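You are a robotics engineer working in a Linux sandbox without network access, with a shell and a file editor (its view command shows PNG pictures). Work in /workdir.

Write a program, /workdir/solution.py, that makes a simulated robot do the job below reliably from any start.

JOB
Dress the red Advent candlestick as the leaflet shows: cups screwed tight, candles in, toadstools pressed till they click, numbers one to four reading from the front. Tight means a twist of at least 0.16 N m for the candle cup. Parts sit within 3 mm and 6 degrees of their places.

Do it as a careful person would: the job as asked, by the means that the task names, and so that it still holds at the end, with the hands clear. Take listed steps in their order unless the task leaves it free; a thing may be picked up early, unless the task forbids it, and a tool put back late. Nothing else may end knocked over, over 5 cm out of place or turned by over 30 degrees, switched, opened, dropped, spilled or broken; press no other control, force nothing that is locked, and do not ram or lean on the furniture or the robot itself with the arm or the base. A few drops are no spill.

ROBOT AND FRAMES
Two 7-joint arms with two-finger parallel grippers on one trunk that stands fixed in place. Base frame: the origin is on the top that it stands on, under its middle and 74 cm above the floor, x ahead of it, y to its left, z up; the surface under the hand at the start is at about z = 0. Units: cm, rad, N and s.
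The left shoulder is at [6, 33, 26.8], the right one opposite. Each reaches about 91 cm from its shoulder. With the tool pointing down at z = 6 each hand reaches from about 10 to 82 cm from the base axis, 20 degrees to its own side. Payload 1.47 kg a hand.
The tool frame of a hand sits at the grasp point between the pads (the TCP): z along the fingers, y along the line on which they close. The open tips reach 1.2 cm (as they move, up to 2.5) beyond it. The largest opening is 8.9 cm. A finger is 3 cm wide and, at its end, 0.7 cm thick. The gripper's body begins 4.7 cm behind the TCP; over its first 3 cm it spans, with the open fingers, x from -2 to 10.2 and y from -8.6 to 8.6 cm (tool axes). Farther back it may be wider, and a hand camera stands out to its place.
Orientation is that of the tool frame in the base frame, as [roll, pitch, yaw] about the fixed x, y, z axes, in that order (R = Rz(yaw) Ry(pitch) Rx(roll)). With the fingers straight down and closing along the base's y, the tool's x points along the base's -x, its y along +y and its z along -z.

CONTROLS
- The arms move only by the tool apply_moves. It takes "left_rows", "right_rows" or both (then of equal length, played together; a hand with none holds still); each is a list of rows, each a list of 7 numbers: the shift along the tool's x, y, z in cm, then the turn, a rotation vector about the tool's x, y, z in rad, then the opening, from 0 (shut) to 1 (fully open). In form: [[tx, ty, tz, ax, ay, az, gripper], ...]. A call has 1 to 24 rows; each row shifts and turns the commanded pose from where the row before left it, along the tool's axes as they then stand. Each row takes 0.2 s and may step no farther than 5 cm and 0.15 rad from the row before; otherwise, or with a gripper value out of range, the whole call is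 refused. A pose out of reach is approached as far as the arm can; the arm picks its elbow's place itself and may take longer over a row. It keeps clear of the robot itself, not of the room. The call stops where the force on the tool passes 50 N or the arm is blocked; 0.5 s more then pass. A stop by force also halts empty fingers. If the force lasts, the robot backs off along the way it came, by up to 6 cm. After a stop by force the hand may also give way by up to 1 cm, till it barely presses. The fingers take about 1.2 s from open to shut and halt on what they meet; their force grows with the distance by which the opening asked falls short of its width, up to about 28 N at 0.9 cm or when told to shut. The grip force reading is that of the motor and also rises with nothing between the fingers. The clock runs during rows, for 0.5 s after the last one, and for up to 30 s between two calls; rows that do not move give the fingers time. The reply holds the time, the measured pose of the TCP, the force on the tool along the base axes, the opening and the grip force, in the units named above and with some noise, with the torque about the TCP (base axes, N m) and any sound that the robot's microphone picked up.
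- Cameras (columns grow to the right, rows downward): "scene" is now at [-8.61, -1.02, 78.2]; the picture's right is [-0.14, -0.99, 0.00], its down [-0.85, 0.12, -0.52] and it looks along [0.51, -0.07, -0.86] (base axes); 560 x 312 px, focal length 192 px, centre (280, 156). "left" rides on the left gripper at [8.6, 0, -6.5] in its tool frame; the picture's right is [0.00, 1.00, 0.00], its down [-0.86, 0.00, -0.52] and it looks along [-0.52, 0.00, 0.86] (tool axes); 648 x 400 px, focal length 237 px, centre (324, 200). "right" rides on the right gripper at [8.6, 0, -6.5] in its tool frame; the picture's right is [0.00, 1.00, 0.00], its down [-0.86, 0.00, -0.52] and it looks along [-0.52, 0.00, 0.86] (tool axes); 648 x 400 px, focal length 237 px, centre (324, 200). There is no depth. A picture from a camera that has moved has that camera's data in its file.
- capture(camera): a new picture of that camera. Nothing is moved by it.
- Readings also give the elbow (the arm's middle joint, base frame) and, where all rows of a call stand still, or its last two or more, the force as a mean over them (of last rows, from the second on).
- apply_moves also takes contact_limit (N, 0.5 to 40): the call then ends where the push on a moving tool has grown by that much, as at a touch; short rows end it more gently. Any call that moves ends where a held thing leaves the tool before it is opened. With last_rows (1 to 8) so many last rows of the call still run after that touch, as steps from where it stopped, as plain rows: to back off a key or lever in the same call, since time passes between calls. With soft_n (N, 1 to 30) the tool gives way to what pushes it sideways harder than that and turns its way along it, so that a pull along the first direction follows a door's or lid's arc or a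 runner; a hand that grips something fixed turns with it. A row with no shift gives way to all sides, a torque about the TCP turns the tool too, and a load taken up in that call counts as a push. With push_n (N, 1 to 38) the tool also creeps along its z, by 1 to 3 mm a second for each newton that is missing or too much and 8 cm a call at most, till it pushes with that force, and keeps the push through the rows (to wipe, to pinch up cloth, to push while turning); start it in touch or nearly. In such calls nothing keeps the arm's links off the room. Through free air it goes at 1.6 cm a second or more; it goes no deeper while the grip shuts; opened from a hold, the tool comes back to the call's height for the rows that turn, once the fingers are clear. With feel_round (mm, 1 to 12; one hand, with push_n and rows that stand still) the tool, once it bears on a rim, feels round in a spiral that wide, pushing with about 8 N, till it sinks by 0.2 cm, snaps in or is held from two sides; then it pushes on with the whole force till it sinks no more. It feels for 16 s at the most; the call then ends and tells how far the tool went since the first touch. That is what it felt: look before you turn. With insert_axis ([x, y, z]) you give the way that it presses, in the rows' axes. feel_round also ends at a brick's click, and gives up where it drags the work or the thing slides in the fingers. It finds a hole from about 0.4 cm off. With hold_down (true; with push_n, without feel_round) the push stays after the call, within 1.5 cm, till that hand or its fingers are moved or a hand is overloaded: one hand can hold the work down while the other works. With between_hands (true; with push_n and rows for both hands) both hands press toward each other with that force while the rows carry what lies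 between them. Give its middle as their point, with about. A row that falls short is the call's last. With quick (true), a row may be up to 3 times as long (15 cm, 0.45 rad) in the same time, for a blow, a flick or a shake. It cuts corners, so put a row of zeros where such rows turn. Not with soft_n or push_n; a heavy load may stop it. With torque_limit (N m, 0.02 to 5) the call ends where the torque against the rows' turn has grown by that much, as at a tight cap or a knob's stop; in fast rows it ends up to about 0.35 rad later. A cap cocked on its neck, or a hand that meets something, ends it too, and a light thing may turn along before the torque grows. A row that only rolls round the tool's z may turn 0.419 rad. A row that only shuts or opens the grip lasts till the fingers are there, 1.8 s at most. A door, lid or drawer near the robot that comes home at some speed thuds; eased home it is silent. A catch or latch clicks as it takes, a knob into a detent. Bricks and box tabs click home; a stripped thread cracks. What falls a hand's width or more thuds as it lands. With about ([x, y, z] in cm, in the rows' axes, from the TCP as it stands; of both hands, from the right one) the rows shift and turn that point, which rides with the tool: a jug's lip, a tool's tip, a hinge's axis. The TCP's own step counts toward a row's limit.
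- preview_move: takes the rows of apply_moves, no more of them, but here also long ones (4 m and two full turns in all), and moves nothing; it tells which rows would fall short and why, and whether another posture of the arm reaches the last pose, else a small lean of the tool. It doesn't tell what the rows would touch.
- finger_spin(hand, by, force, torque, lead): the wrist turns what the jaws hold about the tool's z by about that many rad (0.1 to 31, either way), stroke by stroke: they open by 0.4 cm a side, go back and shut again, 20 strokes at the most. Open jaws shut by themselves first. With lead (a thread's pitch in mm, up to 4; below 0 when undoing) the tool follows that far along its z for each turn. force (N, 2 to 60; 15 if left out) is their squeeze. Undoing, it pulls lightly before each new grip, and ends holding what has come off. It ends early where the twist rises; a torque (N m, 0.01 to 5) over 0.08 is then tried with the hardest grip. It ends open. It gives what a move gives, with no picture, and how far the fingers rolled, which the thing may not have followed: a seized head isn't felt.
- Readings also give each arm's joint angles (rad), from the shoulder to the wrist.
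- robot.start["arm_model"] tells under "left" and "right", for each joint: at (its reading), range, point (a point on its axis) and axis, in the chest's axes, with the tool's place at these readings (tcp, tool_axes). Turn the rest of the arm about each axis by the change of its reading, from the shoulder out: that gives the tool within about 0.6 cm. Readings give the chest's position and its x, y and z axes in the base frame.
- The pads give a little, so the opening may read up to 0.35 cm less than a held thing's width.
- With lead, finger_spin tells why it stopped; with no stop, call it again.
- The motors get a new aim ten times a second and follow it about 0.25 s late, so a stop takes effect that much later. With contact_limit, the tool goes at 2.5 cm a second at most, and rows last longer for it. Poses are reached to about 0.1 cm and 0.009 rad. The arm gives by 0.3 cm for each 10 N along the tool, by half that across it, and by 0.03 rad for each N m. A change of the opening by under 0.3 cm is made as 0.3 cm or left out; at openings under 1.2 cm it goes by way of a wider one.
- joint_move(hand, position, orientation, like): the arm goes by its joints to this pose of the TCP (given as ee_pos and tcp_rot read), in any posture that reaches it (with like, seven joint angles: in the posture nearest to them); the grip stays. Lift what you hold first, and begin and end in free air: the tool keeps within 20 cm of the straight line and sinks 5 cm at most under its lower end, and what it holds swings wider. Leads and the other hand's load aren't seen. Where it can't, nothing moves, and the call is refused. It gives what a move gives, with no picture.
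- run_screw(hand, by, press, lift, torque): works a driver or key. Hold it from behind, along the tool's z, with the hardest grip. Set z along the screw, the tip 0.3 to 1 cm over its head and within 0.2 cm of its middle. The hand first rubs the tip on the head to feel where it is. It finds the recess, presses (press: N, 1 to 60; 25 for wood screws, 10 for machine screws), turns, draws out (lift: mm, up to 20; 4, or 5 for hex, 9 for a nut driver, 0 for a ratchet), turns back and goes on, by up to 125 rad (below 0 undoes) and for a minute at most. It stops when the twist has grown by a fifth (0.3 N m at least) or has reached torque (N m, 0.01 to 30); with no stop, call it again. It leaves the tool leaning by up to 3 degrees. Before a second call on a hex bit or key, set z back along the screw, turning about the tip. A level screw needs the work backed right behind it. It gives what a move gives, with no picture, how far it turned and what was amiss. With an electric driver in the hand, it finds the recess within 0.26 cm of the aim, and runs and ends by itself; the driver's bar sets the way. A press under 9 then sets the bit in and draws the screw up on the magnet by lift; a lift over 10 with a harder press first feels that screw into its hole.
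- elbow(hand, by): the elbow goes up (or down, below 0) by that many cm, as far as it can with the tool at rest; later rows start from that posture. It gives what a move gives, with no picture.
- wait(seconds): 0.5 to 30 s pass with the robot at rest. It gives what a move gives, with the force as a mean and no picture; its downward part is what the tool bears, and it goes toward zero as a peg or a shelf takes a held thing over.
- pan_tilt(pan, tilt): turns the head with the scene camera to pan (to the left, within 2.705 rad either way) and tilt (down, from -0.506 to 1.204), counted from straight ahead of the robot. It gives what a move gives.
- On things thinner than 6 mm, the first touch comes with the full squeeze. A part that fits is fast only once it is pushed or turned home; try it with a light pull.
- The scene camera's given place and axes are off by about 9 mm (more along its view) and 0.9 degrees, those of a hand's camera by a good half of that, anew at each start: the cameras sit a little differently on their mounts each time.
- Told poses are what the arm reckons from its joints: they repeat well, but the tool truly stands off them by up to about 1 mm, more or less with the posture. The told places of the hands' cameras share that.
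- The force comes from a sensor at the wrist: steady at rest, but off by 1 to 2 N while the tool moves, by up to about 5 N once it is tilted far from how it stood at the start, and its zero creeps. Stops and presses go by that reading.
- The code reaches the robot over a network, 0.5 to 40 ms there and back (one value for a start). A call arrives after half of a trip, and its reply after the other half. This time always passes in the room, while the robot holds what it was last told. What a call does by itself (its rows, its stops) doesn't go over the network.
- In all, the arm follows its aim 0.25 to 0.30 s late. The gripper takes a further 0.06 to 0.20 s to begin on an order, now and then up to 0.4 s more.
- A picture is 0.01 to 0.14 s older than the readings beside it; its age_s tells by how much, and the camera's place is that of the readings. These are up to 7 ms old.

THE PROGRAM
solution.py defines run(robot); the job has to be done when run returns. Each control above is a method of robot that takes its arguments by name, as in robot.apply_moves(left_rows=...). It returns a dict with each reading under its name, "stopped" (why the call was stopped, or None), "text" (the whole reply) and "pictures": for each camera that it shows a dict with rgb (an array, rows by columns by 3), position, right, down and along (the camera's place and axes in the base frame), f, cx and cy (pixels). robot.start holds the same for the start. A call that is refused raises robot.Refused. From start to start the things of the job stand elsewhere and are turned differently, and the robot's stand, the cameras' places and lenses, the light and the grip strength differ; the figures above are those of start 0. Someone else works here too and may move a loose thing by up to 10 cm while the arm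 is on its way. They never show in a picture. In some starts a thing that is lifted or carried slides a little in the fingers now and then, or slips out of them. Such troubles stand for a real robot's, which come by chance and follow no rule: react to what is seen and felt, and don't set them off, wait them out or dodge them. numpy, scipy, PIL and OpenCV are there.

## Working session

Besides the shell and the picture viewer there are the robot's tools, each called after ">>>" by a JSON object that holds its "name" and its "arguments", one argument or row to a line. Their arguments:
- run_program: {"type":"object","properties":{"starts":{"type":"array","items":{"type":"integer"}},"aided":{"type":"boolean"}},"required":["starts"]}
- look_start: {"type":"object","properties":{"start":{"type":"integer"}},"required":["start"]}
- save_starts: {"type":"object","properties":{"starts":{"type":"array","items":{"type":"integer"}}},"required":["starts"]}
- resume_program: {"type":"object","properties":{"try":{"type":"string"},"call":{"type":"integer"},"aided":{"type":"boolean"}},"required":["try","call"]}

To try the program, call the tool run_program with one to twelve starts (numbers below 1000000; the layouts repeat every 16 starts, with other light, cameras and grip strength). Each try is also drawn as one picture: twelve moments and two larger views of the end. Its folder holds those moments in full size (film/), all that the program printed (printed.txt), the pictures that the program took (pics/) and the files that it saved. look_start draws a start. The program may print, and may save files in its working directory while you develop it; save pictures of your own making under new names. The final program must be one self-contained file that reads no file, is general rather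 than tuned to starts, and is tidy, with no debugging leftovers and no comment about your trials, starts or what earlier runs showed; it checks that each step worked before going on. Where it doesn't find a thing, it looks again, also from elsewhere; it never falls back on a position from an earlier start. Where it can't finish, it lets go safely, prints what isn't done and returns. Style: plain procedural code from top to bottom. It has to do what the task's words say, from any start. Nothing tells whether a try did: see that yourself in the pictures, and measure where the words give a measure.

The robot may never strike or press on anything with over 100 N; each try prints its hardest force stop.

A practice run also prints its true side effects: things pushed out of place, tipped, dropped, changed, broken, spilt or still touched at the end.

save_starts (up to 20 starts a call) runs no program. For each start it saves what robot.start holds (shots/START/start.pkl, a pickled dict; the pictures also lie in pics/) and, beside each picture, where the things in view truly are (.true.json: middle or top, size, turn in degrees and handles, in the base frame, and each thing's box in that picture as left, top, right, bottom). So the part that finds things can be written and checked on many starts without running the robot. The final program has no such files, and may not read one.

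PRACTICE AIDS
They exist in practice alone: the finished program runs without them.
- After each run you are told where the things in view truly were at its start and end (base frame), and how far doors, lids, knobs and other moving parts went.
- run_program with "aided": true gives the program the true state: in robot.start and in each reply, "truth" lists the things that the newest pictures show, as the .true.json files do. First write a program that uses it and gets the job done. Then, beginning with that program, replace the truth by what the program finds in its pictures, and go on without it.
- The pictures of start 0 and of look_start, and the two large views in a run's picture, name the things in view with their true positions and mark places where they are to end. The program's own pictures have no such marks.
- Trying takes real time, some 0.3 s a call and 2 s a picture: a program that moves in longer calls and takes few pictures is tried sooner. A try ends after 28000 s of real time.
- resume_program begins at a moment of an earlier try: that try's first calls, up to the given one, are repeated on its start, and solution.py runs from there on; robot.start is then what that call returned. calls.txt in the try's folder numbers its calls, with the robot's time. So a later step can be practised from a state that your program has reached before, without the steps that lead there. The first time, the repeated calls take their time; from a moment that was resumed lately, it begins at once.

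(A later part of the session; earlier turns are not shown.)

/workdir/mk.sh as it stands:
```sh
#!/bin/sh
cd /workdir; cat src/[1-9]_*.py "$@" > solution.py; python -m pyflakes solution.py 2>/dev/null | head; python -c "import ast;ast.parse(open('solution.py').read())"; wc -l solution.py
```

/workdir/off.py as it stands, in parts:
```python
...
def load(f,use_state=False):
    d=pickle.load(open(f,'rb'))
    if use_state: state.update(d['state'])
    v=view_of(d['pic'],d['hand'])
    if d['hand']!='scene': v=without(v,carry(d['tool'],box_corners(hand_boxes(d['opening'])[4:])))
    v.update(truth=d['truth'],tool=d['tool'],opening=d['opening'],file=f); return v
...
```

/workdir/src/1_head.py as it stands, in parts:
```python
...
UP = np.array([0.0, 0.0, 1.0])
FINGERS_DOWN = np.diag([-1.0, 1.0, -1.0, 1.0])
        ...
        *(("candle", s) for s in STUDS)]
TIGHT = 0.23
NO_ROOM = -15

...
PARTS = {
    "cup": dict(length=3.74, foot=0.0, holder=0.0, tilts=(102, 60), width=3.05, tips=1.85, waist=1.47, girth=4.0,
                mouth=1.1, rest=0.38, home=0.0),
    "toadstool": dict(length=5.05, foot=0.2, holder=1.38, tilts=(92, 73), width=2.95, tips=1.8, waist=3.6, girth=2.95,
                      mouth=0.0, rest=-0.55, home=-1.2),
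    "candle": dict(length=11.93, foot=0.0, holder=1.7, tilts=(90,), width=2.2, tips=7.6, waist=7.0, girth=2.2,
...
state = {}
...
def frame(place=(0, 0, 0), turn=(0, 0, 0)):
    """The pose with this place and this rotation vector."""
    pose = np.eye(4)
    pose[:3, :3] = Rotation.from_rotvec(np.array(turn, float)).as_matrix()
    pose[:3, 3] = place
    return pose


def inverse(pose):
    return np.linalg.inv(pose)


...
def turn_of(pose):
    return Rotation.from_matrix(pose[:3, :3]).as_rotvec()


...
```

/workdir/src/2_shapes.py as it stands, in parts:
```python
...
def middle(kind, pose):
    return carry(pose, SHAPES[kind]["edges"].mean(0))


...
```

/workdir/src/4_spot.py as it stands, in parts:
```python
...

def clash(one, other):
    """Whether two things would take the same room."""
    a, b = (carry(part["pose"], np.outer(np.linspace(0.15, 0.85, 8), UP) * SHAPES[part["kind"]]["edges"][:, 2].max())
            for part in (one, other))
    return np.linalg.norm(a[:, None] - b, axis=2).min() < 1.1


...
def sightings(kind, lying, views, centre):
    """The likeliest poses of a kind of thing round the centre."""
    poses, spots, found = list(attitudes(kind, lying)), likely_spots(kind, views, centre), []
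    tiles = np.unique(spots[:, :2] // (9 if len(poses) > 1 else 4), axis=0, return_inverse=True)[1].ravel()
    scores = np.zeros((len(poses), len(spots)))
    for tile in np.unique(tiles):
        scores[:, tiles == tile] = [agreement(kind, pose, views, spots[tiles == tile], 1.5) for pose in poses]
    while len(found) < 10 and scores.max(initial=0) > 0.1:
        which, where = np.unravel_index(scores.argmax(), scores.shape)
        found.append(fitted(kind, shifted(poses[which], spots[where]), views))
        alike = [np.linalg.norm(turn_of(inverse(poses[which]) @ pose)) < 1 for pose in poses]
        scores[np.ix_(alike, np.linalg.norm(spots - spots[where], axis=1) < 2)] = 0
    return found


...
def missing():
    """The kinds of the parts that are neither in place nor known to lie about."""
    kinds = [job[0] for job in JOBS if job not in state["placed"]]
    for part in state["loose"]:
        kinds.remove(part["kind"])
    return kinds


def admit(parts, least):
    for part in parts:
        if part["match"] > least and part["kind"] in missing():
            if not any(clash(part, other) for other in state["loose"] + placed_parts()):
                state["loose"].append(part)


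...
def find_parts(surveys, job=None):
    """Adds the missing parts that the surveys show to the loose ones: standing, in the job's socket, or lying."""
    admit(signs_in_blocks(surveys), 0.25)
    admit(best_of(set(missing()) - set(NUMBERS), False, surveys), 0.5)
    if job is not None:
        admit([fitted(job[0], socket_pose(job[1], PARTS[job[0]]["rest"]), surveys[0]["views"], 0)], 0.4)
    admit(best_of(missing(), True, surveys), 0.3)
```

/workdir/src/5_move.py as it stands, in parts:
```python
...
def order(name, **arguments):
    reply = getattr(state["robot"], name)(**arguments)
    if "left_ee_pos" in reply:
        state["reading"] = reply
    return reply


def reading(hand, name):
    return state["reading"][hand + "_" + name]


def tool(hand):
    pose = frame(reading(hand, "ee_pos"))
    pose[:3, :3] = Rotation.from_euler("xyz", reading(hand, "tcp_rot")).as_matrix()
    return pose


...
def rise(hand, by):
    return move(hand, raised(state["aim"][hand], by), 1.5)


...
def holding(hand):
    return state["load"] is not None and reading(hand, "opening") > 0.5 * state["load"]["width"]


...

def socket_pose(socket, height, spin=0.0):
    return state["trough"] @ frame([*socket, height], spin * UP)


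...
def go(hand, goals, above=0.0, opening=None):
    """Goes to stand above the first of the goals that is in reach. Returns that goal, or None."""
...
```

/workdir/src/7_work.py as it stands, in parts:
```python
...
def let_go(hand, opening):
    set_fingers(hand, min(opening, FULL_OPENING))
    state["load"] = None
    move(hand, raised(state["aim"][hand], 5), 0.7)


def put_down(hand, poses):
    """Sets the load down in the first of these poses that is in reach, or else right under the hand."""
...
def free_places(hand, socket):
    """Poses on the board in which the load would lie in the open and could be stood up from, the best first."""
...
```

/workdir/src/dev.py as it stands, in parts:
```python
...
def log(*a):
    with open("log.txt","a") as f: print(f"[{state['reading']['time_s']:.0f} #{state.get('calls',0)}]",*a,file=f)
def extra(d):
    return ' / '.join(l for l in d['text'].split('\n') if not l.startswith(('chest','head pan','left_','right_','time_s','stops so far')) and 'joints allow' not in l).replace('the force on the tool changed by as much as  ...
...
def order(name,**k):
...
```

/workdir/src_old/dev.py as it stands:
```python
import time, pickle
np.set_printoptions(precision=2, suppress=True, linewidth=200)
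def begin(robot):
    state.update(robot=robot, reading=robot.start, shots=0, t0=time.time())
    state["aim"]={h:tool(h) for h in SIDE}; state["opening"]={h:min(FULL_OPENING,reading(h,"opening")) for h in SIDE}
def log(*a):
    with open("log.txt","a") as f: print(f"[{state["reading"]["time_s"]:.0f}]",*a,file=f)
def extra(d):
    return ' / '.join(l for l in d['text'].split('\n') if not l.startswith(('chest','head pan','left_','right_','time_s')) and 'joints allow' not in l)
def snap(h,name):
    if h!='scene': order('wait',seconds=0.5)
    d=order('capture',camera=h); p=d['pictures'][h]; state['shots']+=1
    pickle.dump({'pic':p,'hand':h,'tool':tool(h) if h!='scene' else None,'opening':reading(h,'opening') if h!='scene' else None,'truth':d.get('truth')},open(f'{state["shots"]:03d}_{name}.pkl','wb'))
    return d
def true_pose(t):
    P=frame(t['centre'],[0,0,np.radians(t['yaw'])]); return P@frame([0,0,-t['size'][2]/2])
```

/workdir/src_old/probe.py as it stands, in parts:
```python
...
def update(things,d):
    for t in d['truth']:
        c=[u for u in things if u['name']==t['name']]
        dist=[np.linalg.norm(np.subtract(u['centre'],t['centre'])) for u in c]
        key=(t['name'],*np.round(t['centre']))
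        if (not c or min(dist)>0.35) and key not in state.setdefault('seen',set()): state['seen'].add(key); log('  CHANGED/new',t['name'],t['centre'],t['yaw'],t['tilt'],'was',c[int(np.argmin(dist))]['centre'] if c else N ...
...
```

```bash
cd /workdir; cat src/7_work.py src/dev.py
```

```text
# ---------------------------------------------------------------- choosing a grasp

def upright_grasps(kind, pose):
    spec = PARTS[kind]
    place = carry(pose, (spec["tips"] + fingertip(spec["width"])) * UP)
    headings = bearing(pose[:3, 0]) + np.radians(np.arange(0, 360, 180 if kind in NUMBERS else 15))
    return [{"pose": tool_pose(place, heading), "width": spec["width"], "direct": True} for heading in headings]


def leaning_grasp(kind, pose, lean):
    """Takes a lying part with the fingers leaning toward its lower end, so that it can be stood up."""
    spec = PARTS[kind]
    waist = carry(pose, spec["waist"] * UP)
    corner = np.append(waist[:2], max(waist[2] - 1.1, ground(waist) + 0.15))
    grasp = tool_pose(corner, bearing(pose[:3, 2]), -lean) @ frame([1.5, 0, -fingertip(spec["girth"])])
    return {"pose": grasp, "width": spec["girth"], "direct": True}


def pinch(kind, pose, share, turn):
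    """Takes a lying part from straight above at a share of its length, only to lay it somewhere else."""
    place = carry(pose, share * PARTS[kind]["length"] * UP)
    grasp = tool_pose(np.append(place[:2], max(place[2] - 0.7, ground(place) + 0.15)), bearing(pose[:3, 2]) + turn)
    x, y, _ = carry(inverse(grasp) @ pose, surface(kind)).T
    near, far = y[abs(x) < 1.5].min(), y[abs(x) < 1.5].max()
    return {"pose": grasp @ frame([0, (near + far) / 2, -fingertip(min(far - near, 8))]), "width": far - near, "direct": False}


def grasps(kind, pose):
    if upright(pose):
        return upright_grasps(kind, pose)
    pinches = [(share, turn) for share in (0.29, 0.5, 0.7) for turn in (0, np.pi)]
    pinches += [(0.5, turn) for turn in (np.pi / 2, -np.pi / 2) if PARTS[kind]["length"] < 7]
    return [leaning_grasp(kind, pose, lean) for lean in np.radians([45, 55, 35])] + [pinch(kind, pose, *p) for p in pinches]


def placings(hand, socket, load, points):
    """The poses of the tool that set its load in the socket, each after its ease, the easiest first."""
    spins = np.radians(np.arange(0, 1 if load["kind"] in NUMBERS else 360, 15))
    poses = [socket_pose(socket, PARTS[load["kind"]]["rest"], spin) @ inverse(load["pose"]) for spin in spins]
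    return sorted(((ease(hand, pose, load["width"] + 1.2, points), pose) for pose in poses), key=lambda pair: -pair[0])


def ranked_grasps(hand, part, socket):
    """The grasps that leave room for the hand both here and at the socket, the best first."""
    points, found = obstacles(part), grasps(part["kind"], part["pose"])
    for index, grasp in enumerate(found):
        score = ease(hand, grasp["pose"], grasp["width"] + 1.2, points)
        if not grasp["direct"]:
            score -= 3
        elif part["kind"] in NUMBERS or not upright(part["pose"]):
            load = {"kind": part["kind"], "pose": inverse(grasp["pose"]) @ part["pose"], "width": grasp["width"]}
            score = min(score, placings(hand, socket, load, points)[0][0]) + 0.1 * score
        grasp.update(index=index, score=score)
    return sorted((grasp for grasp in found if grasp["score"] > NO_ROOM), key=lambda grasp: -grasp["score"])


def easiest_part(kind, socket):
    def merit(part):
        found = ranked_grasps(hands_for(part["pose"][:3, 3])[0], part, socket)
        away = np.linalg.norm((part["pose"] - state["trough"])[:3, 3])
        return (found[0]["score"] if found else NO_ROOM) + 3 * upright(part["pose"]) - 0.05 * away

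    parts = [part for part in state["loose"] if part["kind"] == kind]
    if not parts:
        raise RuntimeError(f"no {kind} is to be found")
    return max(parts, key=merit)


# ---------------------------------------------------------------- picking up and putting down

def approach(part, socket):
    """Brings a hand over the part. Returns the hand and its grasp, or two None."""
    for hand in hands_for(part["pose"][:3, 3]):
        found = ranked_grasps(hand, part, socket)
        opening = min(FULL_OPENING, 3 + max((grasp["width"] for grasp in found), default=0))
        goal = go(hand, [grasp["pose"] for grasp in found], 5, opening)
        if goal is not None:
            return hand, next(grasp for grasp in found if grasp["pose"] is goal)
    return None, None


def pick(hand, part, grasp):
    """Takes the part and lifts it, if it still is where it was seen."""
    kind, width = part["kind"], grasp["width"]
    view = look(hand)
    now = fitted(kind, part["pose"], [view], 0.2)
    if now["match"] < 0.3 or np.linalg.norm(middle(kind, now["pose"]) - middle(kind, part["pose"])) > 0.5:
        return False
    pose = fitted(kind, part["pose"], part["views"] + [view], 0)["pose"]
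    goal = grasps(kind, pose)[grasp["index"]]["pose"]
    set_fingers(hand, width + (2 if ease(hand, goal, width + 2, obstacles()) > 0 else 1.2))
    settle_at(hand, raised(goal, 5))
    if not move(hand, goal, 0.3, contact_limit=4)["stopped"] and settle_at(hand, goal):
        held = inverse(tool(hand)) @ pose
        set_fingers(hand, 0)
        hold_still(hand)
        if abs(reading(hand, "opening") - width + 0.1) < 0.5:
            held[1, 3] *= not grasp["direct"]
            state["load"] = {"kind": kind, "pose": held, "width": width, "origin": pose}
            move(hand, raised(state["aim"][hand], 3), 0.5)
            if holding(hand):
                return True
    let_go(hand, width + 1.2)
    return False


def let_go(hand, opening):
    set_fingers(hand, min(opening, FULL_OPENING))
    state["load"] = None
    move(hand, raised(state["aim"][hand], 5), 0.7)


def put_down(hand, poses):
    """Sets the load down in the first of these poses that is in reach, or else right under the hand."""
    load = state["load"]
    go(hand, [pose @ inverse(load["pose"]) for pose in poses], 3)
    if holding(hand):
        lowest_end = bulk(load["kind"], tool(hand) @ load["pose"])[:, 2].min()
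        move(hand, raised(state["aim"][hand], -lowest_end), 0.2, contact_limit=3)
    let_go(hand, load["width"] + 1.2)


def free_places(hand, socket):
    """Poses on the board in which the load would lie in the open and could be stood up from, the best first."""
    load, points = state["load"], obstacles()
    spots = carry(state["board"], lattice(np.arange(-10, 8.1, 2), np.arange(-10, 36.1, 2) * SIDE[hand], [0]))
    room = np.linalg.norm(spots[:, None, :2] - points[:, :2], axis=2).min(1)
    origin, places = load["origin"], []
    centre = np.append(middle(load["kind"], origin)[:2], bulk(load["kind"], origin)[:, 2].min())
    for spot in spots[np.argsort(-room)[:24:3]]:
        for turn in np.radians(np.arange(0, 360, 30)):
            pose = frame(spot, turn * UP) @ frame(-centre) @ origin
            grasp = leaning_grasp(load["kind"], pose, np.pi / 4)
            score = ease(hand, grasp["pose"], grasp["width"] + 3, points)
            score += ease(hand, pose @ inverse(load["pose"]), load["width"] + 1.2, points)
            apart = np.linalg.norm(bulk(load["kind"], pose)[::4, None, :2] - points[::3, :2], axis=2).min()
            places.append((score + min(apart, 4), pose))
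    return [pose for _, pose in sorted(places, key=lambda place: -place[0])]


# ---------------------------------------------------------------- setting a part in its socket

def track_load(hand, view):
    """Sees how a cup or a toadstool has slid or swung between the fingers."""
    load, here = state["load"], tool(hand)
    pose, leaning = here @ load["pose"], load["pose"][2, 2] > -0.98
    pivot = here @ frame([0, 0, fingertip(load["width"]) - 0.8])
    swings = np.radians(np.arange(-24, 25, 4) if leaning else [0])
    poses = [pivot @ frame(turn=[0, swing, 0]) @ inverse(pivot) @ pose for swing in swings]
    pose = best_shift(load["kind"], poses, [view], np.outer(np.arange(-2.2, 0.31, 0.1), UP))
    spread = [0.15, 0.03, 0.15, 0.01, 0.15, 0.01] if leaning else [0.01, 0.03, 0.3, 0.003, 0.005, 0]
    pose = refine(load["kind"], pose, [view], spread, (4, 3, 2, 1.5), pivot)
    if match(load["kind"], pose, [view]) > 0.3:
        load["pose"] = inverse(here) @ pose


def load_in_trough(hand):
    return inverse(state["trough"]) @ tool(hand) @ state["load"]["pose"]


def lower(hand, point, start, force, step):
    """Lowers the load over a point of the trough, from start above the mouth, until it bears.
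    Returns how far below the mouth its lower end has then come."""
    load = state["load"]
    spec, spin = PARTS[load["kind"]], 0 if load["kind"] in NUMBERS else bearing(load_in_trough(hand)[:3, 0])
    top, bottom = (socket_pose(point, height, spin) @ inverse(load["pose"]) for height in (spec["mouth"] + start, spec["rest"] - 0.5))
    settle_at(hand, top)
    if holding(hand):
        move(hand, bottom, step, contact_limit=force)
    return spec["mouth"] - load_in_trough(hand)[2, 3]


def feel_for(hand, socket, start):
    """Touches down beside the socket to gauge the load's length, then round the socket until the load sinks in."""
    load = state["load"]
    load["pose"] = load["pose"] @ frame(lower(hand, np.add(socket, [0, -0.85]), start, 1.5, 0.1) * UP)
    heading = tool_angles(inverse(state["trough"]) @ tool(hand))[0]
    offsets = sorted(lattice(np.arange(-3, 4), np.arange(-2, 3), [0]), key=lambda offset: np.hypot(offset[0], 2.1 * offset[1]))
    for offset in carry(frame(turn=heading * UP), 0.12 * np.array(offsets[:21])):
        if not holding(hand):
            break
        rise(hand, 0.4)
        if lower(hand, socket + offset[:2], 0.4, 1.5, 0.1) > 0.2:
            return True
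    return False


def insert(hand, socket):
    """Carries the load to the socket and sets it in. Tells whether it went in; the fingers stay shut."""
    load = state["load"]
    kind, spec = load["kind"], PARTS[load["kind"]]
    for attempt in range(3):
        goals = [pose for score, pose in placings(hand, socket, load, obstacles()) if score > NO_ROOM]
        if go(hand, goals[3 * attempt:] + goals, spec["mouth"] - spec["rest"] + 2.6 + attempt) is None:
            return False
        view = look(hand)
        if holding(hand) and track_trough(view, socket, {"kind": kind, "pose": tool(hand) @ load["pose"]}):
            start = 0.9 if kind in ("cup", "toadstool") else 2.2
            if kind in ("cup", "toadstool"):
                track_load(hand, view)
            if kind != "toadstool":
                if lower(hand, socket, start, 3, 0.17) > 0.5:
                    return holding(hand)
                rise(hand, start)
            if holding(hand) and feel_for(hand, socket, start):
                move(hand, shifted(state["aim"][hand], -2.3 * state["trough"][:3, 2]), 0.12, contact_limit=6)
                return holding(hand)
        if not holding(hand):
            break
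        rise(hand, 3)
    return False


def sits(hand, kind, socket):
    """Whether a look from where the hand is shows the part standing in its socket."""
    view = look(hand)
    track_trough(view, socket, {"kind": kind, "pose": socket_pose(socket, PARTS[kind]["rest"])})
    return fitted(kind, socket_pose(socket, PARTS[kind]["rest"]), [view], 0)["match"] > 0.3


# ---------------------------------------------------------------- making a part fast

def stand_over(hand, socket, height, opening, turns):
    """Goes to stand square over a socket, with room to turn by these angles. Returns the pose 3 cm lower."""
    points = obstacles()
    poses = [socket_pose(socket, height, spin) @ FINGERS_DOWN for spin in np.radians(np.arange(0, 360, 15))]
    poses.sort(key=lambda pose: -min(ease(hand, pose @ frame(turn=turn * UP), opening, points) for turn in turns))
    goal = go(hand, poses, 3, opening)
    if goal is None:
        raise RuntimeError("a socket is out of reach")
    settle_at(hand, goal @ frame(-3 * UP))
    return goal


def screw_tight(hand, socket):
    spec = PARTS["cup"]
    height = spec["rest"] + spec["tips"] + fingertip(spec["width"])
    goal = stand_over(hand, socket, height, spec["width"] + 1.6, np.linspace(0, 2.4, 9))
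    if move(hand, goal, 0.3, contact_limit=4)["stopped"]:
        rise(hand, 4)
        return False
    settle_at(hand, goal)
    set_fingers(hand, 0)
    hold_still(hand, push_n=3)
    for turn in (19.2, 1, 1, 5, 15):
        reply = order("finger_spin", hand=hand, by=turn, force=20, torque=TIGHT, lead=1.0)
        tight = "rose to the torque" in reply["text"]
        if tight:
            break
    state["aim"][hand] = tool(hand)
    let_go(hand, spec["width"] + 2)
    return tight


def press_home(hand, socket):
    """Presses on the toadstool's cap with the shut fingers, harder and harder until it clicks."""
    spec = PARTS["toadstool"]
    goal = stand_over(hand, socket, spec["home"] + spec["length"] + fingertip(0) + 1, 0, [0])
    move(hand, goal @ frame(1.2 * UP), 0.17, contact_limit=3)
    for force in (5, 8, 11, 14, 17, 20, 23, 26, 29, 32, 35, 38, 38):
        back = 0.6 * (inverse(tool(hand)) @ goal)[:2, 3]
        reply = order("apply_moves", push_n=force, **{hand + "_rows": [[*back.tolist(), 0, 0, 0, 0, 0]] + [[0] * 7] * 3})
        clicked = "snap" in reply["text"] or "click" in reply["text"]
        if clicked:
            break
    state["aim"][hand] = tool(hand)
    move(hand, goal, 0.15)
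    rise(hand, 3)
    return clicked


# ---------------------------------------------------------------- the job

def bring(part, socket):
    """One try to set a part in the socket. Returns the hand if it sits there, and where to look for the part if not."""
    hand, grasp = approach(part, socket)
    state["loose"] = [other for other in state["loose"] if other is not part]
    if hand is None or not pick(hand, part, grasp):
        return None, middle(part["kind"], part["pose"])
    load = state["load"]
    if not grasp["direct"]:
        put_down(hand, free_places(hand, socket))
    elif insert(hand, socket):
        let_go(hand, load["width"] + 1.2)
        if sits(hand, part["kind"], socket):
            return hand, None
    else:
        put_down(hand, [load["origin"]] * holding(hand))
    return None, tool(hand)[:3, 3]


def fit_part(kind, socket):
    near = carry(state["board"], [0, 29 if kind in ("cup", "candle") else -29, 0])
    for _ in range(8):
        search((kind, socket), near)
        hand, near = bring(easiest_part(kind, socket), socket)
        if hand is not None:
            fasten = {"cup": screw_tight, "toadstool": press_home}.get(kind)
            if fasten is not None and not any(fasten(hand, socket) for _ in range(2)):
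                break
            state["placed"].append((kind, socket))
            return
    raise RuntimeError(f"the {kind} does not go home")


def run(robot):
    state.update(robot=robot, reading=robot.start, mount={name: np.eye(4) for name in (*SIDE, "scene")}, parked=set(),
                 load=None, loose=[], holders=[], placed=[], board=frame([100, 0, 0]), trough=frame([0, 0, -50]))
    state.update(aim={hand: tool(hand) for hand in SIDE}, opening={hand: FULL_OPENING for hand in SIDE})
    try:
        for hand in SIDE:
            swing_elbow_out(hand)
        take_stock()
        for kind, socket in JOBS:
            fit_part(kind, socket)
    except RuntimeError as trouble:
        print("Stopped:", trouble)
    for hand in set(SIDE) - state["parked"]:
        park(hand)
    undone = [kind for kind, socket in JOBS if (kind, socket) not in state["placed"]]
    print("Not done: " + ", ".join(undone) if undone else "The candlestick is dressed.")


import time, pickle, sys, traceback
np.set_printoptions(precision=2, suppress=True, linewidth=220)
def log(*a):
    with open("log.txt","a") as f: print(f"[{state['reading']['time_s']:.0f} #{state.get('calls',0)}]",*a,file=f)
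def extra(d):
    return ' / '.join(l for l in d['text'].split('\n') if not l.startswith(('chest','head pan','left_','right_','time_s','stops so far')) and 'joints allow' not in l).replace('the force on the tool changed by as much as was asked','CONTACT').split('; the commanded pose')[0]
def slim(v):
    if isinstance(v,list): return [slim(x) for x in v]
    if isinstance(v,dict): return {a:slim(b) for a,b in v.items() if a!='views'}
    return v
_order=order
def order(name,**k):
    d=_order(name,**k); state['calls']=state.get('calls',0)+1
    if name=='capture':
        h=k['camera']; n=state['shots']=state.get('shots',0)+1; who=[f.name for f in traceback.extract_stack()[:-1] if f.name not in('look','look_from','<listcomp>','look_around','wrapped')][-1]
        pickle.dump({'pic':d['pictures'][h],'hand':h,'tool':tool(h) if h!='scene' else None,'opening':reading(h,'opening') if h!='scene' else None,'truth':d.get('truth'),'state':{a:slim(state.get(a)) for a in ('mount','board','trough','loose','load','placed','holders')}},open(f'{n:03d}_{who}_{h}.pkl','wb'))
        state['shot']=n
    elif name=='preview_move':
        if 'fall short' in d['text']: log('      preview',d['text'][:150])
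    elif name not in ('wait','pan_tilt'):
        h=k.get('hand') or ('left' if 'left_rows' in k else 'right'); o={a:b for a,b in k.items() if 'rows' not in a and a not in('hand','position','orientation','like','insert_axis')}
        F=np.array(reading(h,'contact_force'))
        if (extra(d) and not ('CONTACT' in extra(d) and 'heard' not in extra(d) and 'lower' in [f.name for f in traceback.extract_stack()])) or name!='apply_moves' or 'push_n' in o or np.linalg.norm(F)>6: log('      ',name[:6],h[0],o,np.array(reading(h,'ee_pos')),'F',F,'op',reading(h,'opening'),'q7',reading(h,'joint angles')[6],extra(d)[:230])
    if d.get('truth'): state['truth']=d['truth']
    return d
def true_near(p):
    T=[t for t in state.get('truth') or [] if 'trough' not in t['name']]
    if not T: return ''
    t=min(T,key=lambda t:np.linalg.norm(p-t['centre'])); return f"T:{t['name'][-10:]} d={t['centre']-p} tilt={t['tilt']} yaw={t['yaw']}"
def centre_of(kind,pose): return carry(pose,UP*{'cup':1.87,'toadstool':2.52,'candle':5.97}.get(kind,3.05))
def tilt_of(pose): return round(float(np.degrees(np.arccos(min(1,pose[2,2])))),1)
def wrap(name,before=None,after=None):
    f=globals()[name]
    def wrapped(*a,**k):
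        if before: log(name,*before(*a,**k))
        r=f(*a,**k)
        if after: log('  ',name,'->',*after(r,*a,**k))
        return r
    globals()[name]=wrapped
def show(p): return f"{p['kind']} m={p['match']:.2f} {p['pose'][:3,3]} tilt={tilt_of(p['pose'])} "+true_near(centre_of(p['kind'],p['pose']))
wrap('fit_part',lambda k,s:('=====',k,s))
wrap('find_trough',None,lambda r,h:(h,state['trough'][:3,3],np.degrees([bearing(state['trough'][:3,0]),*state['trough'][2,:2]]),state['mount'][h][:3,3]))
wrap('find_parts',None,lambda r,*a:('missing',missing(),' '.join(f"{p['kind'][-3:]}{'' if upright(p['pose']) else 'L'}{p['match']:.2f}" for p in state['loose'])))
wrap('approach',None,lambda r,p,s:(r[0],r[1] and (r[1]['index'],r[1]['direct'],round(r[1]['score'],2),round(r[1]['width'],2)),p['pose'][:3,3]))
wrap('level_cameras',None,lambda r:(state['trough'][:3,3],))
wrap('pick',None,lambda r,h,p,s:(r,h,'op',reading(h,'opening'),'angles',np.degrees(tool_angles(tool(h))).round(),state['load'] and state['load']['pose'][:3,3]))
wrap('track_trough',None,lambda r,v,s,h:(r,'shot',state['shot'],socket_pose(s,0)[:3,3],np.degrees([bearing(state['trough'][:3,0]),*state['trough'][2,:2]])))
wrap('track_load',None,lambda r,h,v:(state['load']['pose'][:3,3],show({'kind':state['load']['kind'],'pose':tool(h)@state['load']['pose'],'match':match(state['load']['kind'],tool(h)@state['load']['pose'],[v])})))
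wrap('lower',None,lambda r,h,s,*f:('%.2f'%r,'off',load_in_trough(h)[:2,3]-s,'F',reading(h,'contact_force'),np.degrees(tool_angles(tool(h))).round()))
for n in ('insert','sits','screw_tight','press_home','put_down','feel_for','swing_elbow_out'): wrap(n,None,lambda r,*a:(r,))
_fitted=fitted
def fitted(*a,**k):
    r=_fitted(*a,**k); who=traceback.extract_stack()[-2].name
    if who in ('pick','sits'): log('     fitted',who,'shot',state['shot'],show(r),'moved',(r['pose']-a[1])[:3,3])
    return r
_run=run
def run(robot):
    try: _run(robot)
    except Exception: log(traceback.format_exc()); raise
    log('END')
```

```bash
cd /workdir; ls runs/012_start16; tail -32 runs/012_start16/calls.txt | cut -c1-260; cat runs/012_start16/printed.txt | head; grep -h "finger" runs/011_start*/log.txt | cut -c1-330 | head -40
```

```text
calls.txt
film
film.png
log.txt
printed.txt
solution.py
102 154.7 s apply_moves
103 155.6 s apply_moves
104 156.6 s apply_moves
105 157.9 s apply_moves
106 159.1 s apply_moves
107 218.3 s finger_spin
108 219.5 s apply_moves
109 220.7 s apply_moves
110 226.0 s apply_moves
111 227.2 s apply_moves
112 228.4 s apply_moves
113 229.5 s apply_moves
114 230.3 s apply_moves
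115 231.1 s apply_moves
116 231.8 s apply_moves
117 232.6 s apply_moves
118 233.3 s apply_moves
119 234.1 s apply_moves
120 234.9 s apply_moves
121 235.6 s apply_moves
122 236.4 s apply_moves
123 237.2 s apply_moves
124 237.9 s apply_moves
125 238.7 s apply_moves
126 239.5 s apply_moves
127 240.2 s apply_moves
128 241.0 s apply_moves
129 241.7 s apply_moves
130 242.5 s apply_moves
131 243.3 s apply_moves
132 244.0 s apply_moves
133 244.8 s apply_moves
[233 #107]        finger l {'by': 31, 'force': 20, 'torque': 0.26, 'lead': 1.0} [ 41.02 -18.41   8.49] F [ 0.   0.1 -0.3] op 4.56 q7 -0.756 fingers rolled: 18.745 / strokes: 8 / stopped: the twist at the wrist rose to the torque asked for
[372 #161]        finger l {'by': 31, 'force': 20, 'torque': 0.26, 'lead': 1.0} [ 34.97 -12.39   8.53] F [ 0.   0.3 -0.2] op 4.76 q7 -0.833 fingers rolled: 18.919 / strokes: 8 / stopped: the twist at the wrist rose to the torque asked for
[507 #208]        finger l {'by': 31, 'force': 20, 'torque': 0.26, 'lead': 1.0} [29.08 -6.5   8.63] F [ 0.4  0.3 -0.2] op 4.64 q7 -0.897 fingers rolled: 18.64 / strokes: 8 / stopped: the twist at the wrist rose to the torque asked for
[628 #244]        finger l {'by': 31, 'force': 20, 'torque': 0.26, 'lead': 1.0} [23.3  -0.39  8.51] F [ 0.4  0.4 -0.1] op 4.56 q7 -0.929 fingers rolled: 18.64 / strokes: 8 / stopped: the twist at the wrist rose to the torque asked for
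[240 #114]        finger l {'by': 31, 'force': 20, 'torque': 0.26, 'lead': 1.0} [38.9  -2.79  8.49] F [-0.2 -0.2 -0.2] op 4.67 q7 -0.59 fingers rolled: 18.902 / strokes: 8 / stopped: the twist at the wrist rose to the torque asked for
[358 #148]        finger l {'by': 31, 'force': 20, 'torque': 0.26, 'lead': 1.0} [34.24  4.36  8.47] F [-0.2  0.1 -0.5] op 4.64 q7 -0.97 fingers rolled: 18.832 / strokes: 8 / stopped: the twist at the wrist rose to the torque asked for
[478 #183]        finger l {'by': 31, 'force': 20, 'torque': 0.26, 'lead': 1.0} [29.55 11.34  8.5 ] F [-0.4  0.3  0.1] op 4.64 q7 -0.899 fingers rolled: 18.623 / strokes: 8 / stopped: the twist at the wrist rose to the torque asked for
[599 #219]        finger l {'by': 31, 'force': 20, 'torque': 0.26, 'lead': 1.0} [24.92 18.42  8.43] F [0.  0.3 0.4] op 4.64 q7 -0.789 fingers rolled: 18.623 / strokes: 8 / stopped: the twist at the wrist rose to the torque asked for
[339 #185]        finger l {'by': 31, 'force': 20, 'torque': 0.26, 'lead': 1.0} [45.24 -2.13  8.75] F [-0.3 -0.3 -0.4] op 4.64 q7 -0.145 fingers rolled: 18.623 / strokes: 8 / stopped: the twist at the wrist rose to the torque asked for
[510 #262]        finger l {'by': 31, 'force': 20, 'torque': 0.26, 'lead': 1.0} [36.94 -2.63  8.74] F [-0.7 -0.4 -0.3] op 4.64 q7 -0.274 fingers rolled: 18.448 / strokes: 8 / stopped: the twist at the wrist rose to the torque asked for
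[639 #308]        finger l {'by': 31, 'force': 20, 'torque': 0.26, 'lead': 1.0} [28.53 -2.17  8.64] F [-0.4  0.  -0.1] op 4.56 q7 -0.368 fingers rolled: 18.623 / strokes: 8 / stopped: the twist at the wrist rose to the torque asked for
[1026 #499]        finger l {'by': 31, 'force': 20, 'torque': 0.26, 'lead': 1.0} [20.06 -1.74  8.4 ] F [-0.5 -0.4 -0.6] op 4.56 q7 -0.85 fingers rolled: 18.309 / strokes: 8 / stopped: the twist at the wrist rose to the torque asked for
[426 #251]        finger l {'by': 31, 'force': 20, 'torque': 0.26, 'lead': 1.0} [ 23.31 -10.78   8.87] F [ 0.1 -0.1  0.5] op 4.67 q7 -0.96 fingers rolled: 18.832 / strokes: 8 / stopped: the twist at the wrist rose to the torque asked for
[546 #285]        finger l {'by': 31, 'force': 20, 'torque': 0.26, 'lead': 1.0} [21.   -2.69  8.76] F [-0.5  0.   0.6] op 4.67 q7 -0.843 fingers rolled: 18.658 / strokes: 8 / stopped: the twist at the wrist rose to the torque asked for
[679 #325]        finger l {'by': 31, 'force': 20, 'torque': 0.26, 'lead': 1.0} [18.74  5.42  8.67] F [-0.1 -0.2  0.7] op 4.67 q7 -0.922 fingers rolled: 18.204 / strokes: 8 / stopped: the twist at the wrist rose to the torque asked for
[803 #361]        finger l {'by': 31, 'force': 20, 'torque': 0.26, 'lead': 1.0} [16.69 13.57  8.43] F [-0.4 -0.4  0.2] op 4.6 q7 -0.941 fingers rolled: 18.448 / strokes: 8 / stopped: the twist at the wrist rose to the torque asked for
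```

```bash
cd /workdir; cat > src/x_probe.py <<'EOF'
def run(robot):
    state.update(robot=robot, reading=robot.start); h='left'
    def say(tag,d): log(tag,np.array(d['left_ee_pos']),'yaw %.3f'%d['left_tcp_rot'][2],'q7',d['left_joint angles'][6],'F',d['left_contact_force'],'M',d['left_moment'],d['left_opening'],extra(d)[:150]); return d
    d=say('start',robot.start)
    d=say('spin',robot.finger_spin(hand=h,by=31,force=20,torque=0.06,lead=1.0))
    op=d['left_opening']/8.88
    say('back',robot.apply_moves(left_rows=[[0,0,0,0,0,-0.3,op]]*6))
    say('shut',robot.apply_moves(left_rows=[[0]*7]))
    say('push',robot.apply_moves(left_rows=[[0]*7]*3,push_n=12))
    say('lim',robot.apply_moves(left_rows=[[0,0,0,0,0,0.02,0]]*24,push_n=12,torque_limit=0.2))
    say('still',robot.apply_moves(left_rows=[[0]*7]*3))
    say('still',robot.apply_moves(left_rows=[[0]*7]*3))
    for k in range(26):
        say('step',robot.apply_moves(left_rows=[[0,0,0,0,0,0.03,0]]+[[0]*7]*2,push_n=12))
EOF
./mk.sh src/dev.py src/x_probe.py
```

```text
1307 solution.py
```

>>> {"name": "resume_program", "arguments": {
  "try": "runs/012_start16",
  "call": 107
}}

```text
start 16: the program ran to its end; ended at 282 s after 33 calls; force stops 0; side effects: advent cup is still touched; picture: runs/013_start16/film.png
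truly, at the start (base frame, cm): candle trough middle [33.5, -8.0, 3.1], turned 135.0 degrees; advent candle middle [40.0, 18.5, 6.9], turned -90.0 degrees; advent candle middle [40.0, 27.0, 6.9], turned -90.0 degrees; advent candle middle [47.5, 18.5, 6.9], turned -90.0 degrees; advent candle middle [47.5, 27.0, 6.9], turned -90.0 degrees; number one sign middle [32.0, -41.0, 4.2], turned -90.0 degrees; number two sign middle [24.5, -32.5, 4.2], turned -90.0 degrees; number three sign middle [24.5, -41.0, 4.2], turned -90.0 degrees; number four sign middle [32.0, -32.5, 4.2], turned -90.0 degrees; candle cup middle [22.6, 19.2, 2.8], turned -105.0 degrees; candle cup middle [24.5, 27.0, 2.8], turned -90.0 degrees; candle cup middle [31.7, 20.3, 2.8], turned -16.0 degrees; candle cup middle [32.0, 27.0, 2.8], turned -90.0 degrees; wooden toadstool middle [40.5, -29.5, 3.6], turned -90.0 degrees; wooden toadstool middle [40.5, -36.5, 3.6], turned -90.0 degrees; wooden toadstool middle [37.0, -45.9, 2.4], turned -142.0 degrees
truly, at the end (base frame, cm): candle trough middle [33.6, -8.0, 3.1], turned 135.0 degrees; advent candle middle [40.0, 18.5, 6.9], turned -90.0 degrees; advent candle middle [40.0, 27.0, 6.9], turned -90.0 degrees; advent candle middle [47.5, 18.5, 6.9], turned -90.0 degrees; advent candle middle [47.5, 27.0, 6.9], turned -90.0 degrees; number one sign middle [32.0, -41.0, 4.2], turned -90.0 degrees; number two sign middle [24.5, -32.5, 4.2], turned -90.0 degrees; number three sign middle [24.5, -41.0, 4.2], turned -90.0 degrees; number four sign middle [32.0, -32.5, 4.2], turned -90.0 degrees; candle cup middle [22.6, 19.2, 2.8], turned -105.0 degrees; candle cup middle [24.5, 27.0, 2.8], turned -90.0 degrees; candle cup middle [41.0, -18.4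, 6.0], turned -30.0 degrees; candle cup middle [32.0, 27.0, 2.8], turned -90.0 degrees; wooden toadstool middle [40.5, -29.5, 3.6], turned -90.0 degrees; wooden toadstool middle [40.5, -36.5, 3.6], turned -90.0 degrees; wooden toadstool middle [37.0, -45.9, 2.4], turned -142.0 degrees
```

```bash
cd /workdir; cut -c1-220 runs/013_start16/log.txt
```

```text
[218 #0] start [ 41.02 -18.33   8.41] yaw 2.173 q7 -2.8 F [-0.2, 0.4, 0.0] M [-0.06, -0.03, 0.0] 4.56 fingers rolled: 16.93 / strokes: 6
[218 #0] spin [ 41.05 -18.34   8.38] yaw -2.562 q7 -1.374 F [0.0, 0.3, -0.4] M [-0.04, -0.01, 0.0] 4.56 fingers rolled: 1.484 / strokes: 3 / stopped: the twist at the wrist rose to the torque asked for
[218 #0] back [ 41.04 -18.32   8.34] yaw -0.761 q7 0.276 F [0.1, 0.3, -0.4] M [-0.05, 0.02, 0.0] 4.56 
[218 #0] shut [ 41.02 -18.35   8.37] yaw -0.763 q7 0.276 F [0.0, 0.3, -0.2] M [-0.04, 0.0, 0.0] 3.08 
[218 #0] push [ 41.08 -18.4    8.26] yaw -0.763 q7 0.276 F [-3.7, 6.2, 12.2] M [0.14, 0.08, 0.01] 3.08 
[218 #0] lim [ 41.08 -18.42   8.23] yaw -0.822 q7 0.225 F [-0.6, 0.3, 0.3] M [-0.03, 0.01, 0.02] 3.08 stopped in row 4 (left hand): the torque grew by the amount asked
[218 #0] still [ 41.08 -18.41   8.23] yaw -0.822 q7 0.225 F [-0.2, 0.1, 0.0] M [-0.02, 0.01, 0.02] 3.08 
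[218 #0] still [ 41.08 -18.41   8.23] yaw -0.822 q7 0.223 F [-0.1, 0.1, -0.1] M [-0.02, 0.01, 0.0] 3.08 
[218 #0] step [ 41.08 -18.42   8.22] yaw -0.845 q7 0.204 F [-4.7, 7.2, 12.9] M [0.11, 0.17, 0.2] 3.08 
[218 #0] step [ 41.09 -18.43   8.22] yaw -0.873 q7 0.178 F [-4.3, 6.3, 11.1] M [0.12, 0.11, 0.2] 3.08 
[218 #0] step [ 41.09 -18.43   8.22] yaw -0.904 q7 0.148 F [-4.3, 6.8, 11.3] M [0.07, 0.05, 0.24] 3.08 
[218 #0] step [ 41.09 -18.44   8.22] yaw -0.932 q7 0.124 F [-4.0, 6.7, 11.0] M [0.1, 0.07, 0.26] 3.08 
[218 #0] step [ 41.09 -18.45   8.22] yaw -0.958 q7 0.099 F [-4.0, 6.7, 11.1] M [0.06, 0.11, 0.28] 3.08 
[218 #0] step [ 41.09 -18.45   8.22] yaw -0.988 q7 0.072 F [-4.4, 6.3, 11.0] M [0.08, 0.1, 0.26] 3.08 
[218 #0] step [ 41.1  -18.48   8.23] yaw -1.023 q7 0.04 F [-4.3, 6.3, 10.9] M [0.07, 0.13, 0.27] 3.08 
[218 #0] step [ 41.1  -18.49   8.23] yaw -1.051 q7 0.014 F [-3.0, 3.9, 9.9] M [0.11, 0.14, 0.26] 3.08 
[218 #0] step [ 41.1  -18.49   8.23] yaw -1.077 q7 -0.01 F [-3.7, 4.9, 11.8] M [0.14, 0.11, 0.28] 3.08 
[218 #0] step [ 41.11 -18.52   8.23] yaw -1.115 q7 -0.044 F [-4.2, 6.0, 13.5] M [0.15, 0.12, 0.16] 3.08 
[218 #0] step [ 41.12 -18.56   8.22] yaw -1.149 q7 -0.073 F [-3.0, 3.9, 11.5] M [0.16, 0.09, 0.11] 3.08 
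[218 #0] step [ 41.13 -18.6    8.22] yaw -1.178 q7 -0.099 F [-2.0, 3.0, 11.9] M [0.14, 0.15, 0.09] 3.08 
[218 #0] step [ 41.11 -18.62   8.23] yaw -1.208 q7 -0.124 F [-1.9, 2.3, 11.7] M [0.1, 0.11, 0.13] 3.04 
[218 #0] step [ 41.12 -18.67   8.24] yaw -1.230 q7 -0.145 F [-1.5, 2.3, 11.6] M [0.05, 0.17, 0.07] 3.04 
[218 #0] step [ 41.14 -18.7    8.23] yaw -1.267 q7 -0.182 F [-1.9, 1.4, 12.7] M [0.11, 0.05, 0.01] 3.04 
[218 #0] step [ 41.13 -18.73   8.24] yaw -1.295 q7 -0.204 F [-1.9, 1.4, 12.5] M [0.12, 0.12, 0.16] 3.0 
[218 #0] step [ 41.12 -18.72   8.24] yaw -1.321 q7 -0.229 F [-2.2, 1.9, 12.7] M [0.08, 0.21, 0.36] 3.0 
[218 #0] step [ 41.12 -18.74   8.24] yaw -1.342 q7 -0.246 F [-2.8, 0.8, 11.5] M [0.05, 0.19, 0.51] 3.0 
[218 #0] step [ 41.12 -18.77   8.24] yaw -1.379 q7 -0.281 F [-2.1, -0.4, 11.0] M [0.09, 0.16, 0.46] 3.04 
[218 #0] step [ 41.1  -18.74   8.23] yaw -1.407 q7 -0.305 F [-2.6, 1.3, 11.8] M [0.12, 0.17, 0.44] 3.04 
[218 #0] step [ 41.09 -18.68   8.22] yaw -1.438 q7 -0.337 F [-3.7, 2.4, 12.3] M [0.11, 0.16, 0.41] 3.08 
[218 #0] step [ 41.08 -18.66   8.22] yaw -1.468 q7 -0.361 F [-3.5, 2.1, 12.2] M [0.0, 0.1, 0.37] 3.08 
[218 #0] step [ 41.07 -18.64   8.22] yaw -1.498 q7 -0.391 F [-3.1, 2.4, 11.1] M [0.1, 0.14, 0.39] 3.08 
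[218 #0] step [ 41.06 -18.68   8.22] yaw -1.535 q7 -0.422 F [-2.2, 0.7, 10.6] M [0.05, 0.11, 0.34] 3.08 
[218 #0] step [ 41.05 -18.67   8.22] yaw -1.562 q7 -0.447 F [-2.7, 2.2, 12.1] M [0.04, 0.16, 0.35] 3.08 
[218 #0] step [ 41.04 -18.67   8.22] yaw -1.589 q7 -0.473 F [-2.6, 1.5, 11.8] M [0.09, 0.13, 0.32] 3.08 
```

```bash
cd /workdir; grep -h -i -o "heard[^/]*" runs/011_start*/log.txt | sort | uniq -c; python - <<'EOF'
import re
def sub(f,a,b):
    s=open(f).read(); assert s.count(a)==1,(f,a,s.count(a)); open(f,'w').write(s.replace(a,b))
w='src/7_work.py'
sub(w,'''    if now["match"] < 0.3 or np.linalg.norm(middle(kind, now["pose"]) - middle(kind, part["pose"])) > 0.5:
        return False
''','''    if now["match"] < 0.25 or not alike(now, part):
        state["refuted"].append(part)
        return False
''')
sub(w,'''        if abs(reading(hand, "opening") - width + 0.1) < 0.5:
            held[1, 3] *= not grasp["direct"]
            state["load"] = {"kind": kind, "pose": held, "width": width, "origin": pose}
''','''        if abs(reading(hand, "opening") - width + 0.1) < (0.5 if grasp["direct"] else 0.4 * width):
            held[1, 3] *= not grasp["direct"]
            state["load"] = {"hand": hand, "kind": kind, "pose": held, "width": reading(hand, "opening"), "origin": pose}
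''')
sub(w,'''    go(hand, [pose @ inverse(load["pose"]) for pose in poses], 3)
    if holding(hand):
''','''    if holding(hand):
        go(hand, [pose @ inverse(load["pose"]) for pose in poses], 3)
    if holding(hand):
''')
sub(w,'def free_places(hand, socket):','def free_places(hand):')
sub(w,'put_down(hand, free_places(hand, socket))','put_down(hand, free_places(hand))')
sub(w,'put_down(hand, [load["origin"]] * holding(hand))','put_down(hand, [load["origin"]])')
sub(w,'''    for turn in (19.2, 1, 1, 5, 15):
        reply = order("finger_spin", hand=hand, by=turn, force=20, torque=TIGHT, lead=1.0)
        tight = "rose to the torque" in reply["text"]
        if tight:
            break
    state["aim"][hand] = tool(hand)
    let_go(hand, spec["width"] + 2)
    return tight
''','''    tight = any(spin(hand, 31, SEATED) for _ in range(3)) and spin(hand, 0.7, TIGHT)
    let_go(hand, spec["width"] + 2)
    return tight
''')
sub(w,'''def screw_tight(hand, socket):
''','''def spin(hand, by, torque):
    """Turns the cup on by this angle at most. Tells whether the twist has risen to the torque."""
    reply = order("finger_spin", hand=hand, by=by, force=20, torque=torque, lead=1.0)
    state["aim"][hand] = tool(hand)
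    return "rose to the torque" in reply["text"]


def screw_tight(hand, socket):
    """Runs the cup down to its seat, then tightens it by a short turn, which can't swing the light trough far."""
''')
sub(w,'''        back = 0.6 * (inverse(tool(hand)) @ goal)[:2, 3]
        reply = order("apply_moves", push_n=force, **{hand + "_rows": [[*back.tolist(), 0, 0, 0, 0, 0]] + [[0] * 7] * 3})
        clicked = "snap" in reply["text"] or "click" in reply["text"]
        if clicked:
            break
''','''        back = 0.6 * (inverse(tool(hand)) @ goal)[:2, 3]
        order("apply_moves", push_n=force, **{hand + "_rows": [[*back.tolist(), 0, 0, 0, 0, 0]] + [[0] * 7] * 3})
        if state["clicked"]:
            break
''')
sub(w,'''    rise(hand, 3)
    return clicked
''','''    rise(hand, 3)
    return state["clicked"]
''')
sub(w,'''    kind, spec = load["kind"], PARTS[load["kind"]]
    for attempt in range(3):
''','''    kind, spec = load["kind"], PARTS[load["kind"]]
    state["clicked"] = False
    for attempt in range(3):
''')
sub(w,'''load=None, loose=[], holders=[], placed=[], board''','''load=None, loose=[], refuted=[], holders=[], placed=[], board''')
sub(w,'''    except RuntimeError as trouble:
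        print("Stopped:", trouble)
''','''    except (RuntimeError, robot.Refused) as trouble:
        print("Stopped:", trouble)
    if state["load"] is not None:
        put_down(state["load"]["hand"], [state["load"]["origin"]])
''')
s=open(w).read()
s=s.replace('spin) @ inverse(load["pose"]) for spin in spins]','angle) @ inverse(load["pose"]) for angle in angles]').replace('    spins = np.radians','    angles = np.radians')
s=s.replace('spec, spin = PARTS[load["kind"]], 0 if','spec, angle = PARTS[load["kind"]], 0 if').replace('socket_pose(point, height, spin)','socket_pose(point, height, angle)')
s=s.replace('[socket_pose(socket, height, spin) @ FINGERS_DOWN for spin in','[socket_pose(socket, height, angle) @ FINGERS_DOWN for angle in')
open(w,'w').write(s)
m='src/5_move.py'
sub(m,'''        state["reading"] = reply
    return reply
''','''        state["reading"] = reply
    if "snap" in reply["text"] or "click" in reply["text"]:
        state["clicked"] = True
    return reply
''')
sub(m,'''def socket_pose(socket, height, spin=0.0):
    return state["trough"] @ frame([*socket, height], spin * UP)''','''def socket_pose(socket, height, angle=0.0):
    return state["trough"] @ frame([*socket, height], angle * UP)''')
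sub('src/1_head.py','TIGHT = 0.23\n','SEATED, TIGHT = 0.06, 0.24\n')
p='src/4_spot.py'
sub(p,'''def admit(parts, least):
    for part in parts:
        if part["match"] > least and part["kind"] in missing():
''','''def admit(parts, least):
    """Takes sightings for true that match well enough; better than that where a close look has refuted them before."""
    for part in parts:
        doubt = 0.1 * sum(alike(part, other) for other in state["refuted"])
        if part["match"] > least + doubt and part["kind"] in missing():
''')
sub(p,'''def clash(one, other):''','''def alike(one, other):
    """Whether two sightings show the same thing in the same place."""
    apart = np.linalg.norm(middle(one["kind"], one["pose"]) - middle(other["kind"], other["pose"]))
    return one["kind"] == other["kind"] and apart < 0.5


def clash(one, other):''')
sub(p,'''        alike = [np.linalg.norm(turn_of(inverse(poses[which]) @ pose)) < 1 for pose in poses]
        scores[np.ix_(alike,''','''        similar = [np.linalg.norm(turn_of(inverse(poses[which]) @ pose)) < 1 for pose in poses]
        scores[np.ix_(similar,''')
sub(p,'''surveys[0]["views"], 0)], 0.4)''','''surveys[0]["views"], 0)], 0.3)''')
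EOF
grep -n "spin" src/7_work.py; ./mk.sh src/dev.py
```

```text
      8 heard: snap
240:def spin(hand, by, torque):
242:    reply = order("finger_spin", hand=hand, by=by, force=20, torque=torque, lead=1.0)
258:    tight = any(spin(hand, 31, SEATED) for _ in range(3)) and spin(hand, 0.7, TIGHT)
1310 solution.py
```

```bash
cd /workdir; python - <<'EOF'
def sub(f,a,b):
    s=open(f).read(); assert s.count(a)==1,(f,a,s.count(a)); open(f,'w').write(s.replace(a,b))
sub('src/5_move.py','''    if "snap" in reply["text"] or "click" in reply["text"]:
''','''    if any(sound in reply["text"].partition("heard")[2] for sound in ("snap", "click")):
''')
EOF
./mk.sh src/dev.py
```

```text
1310 solution.py
```

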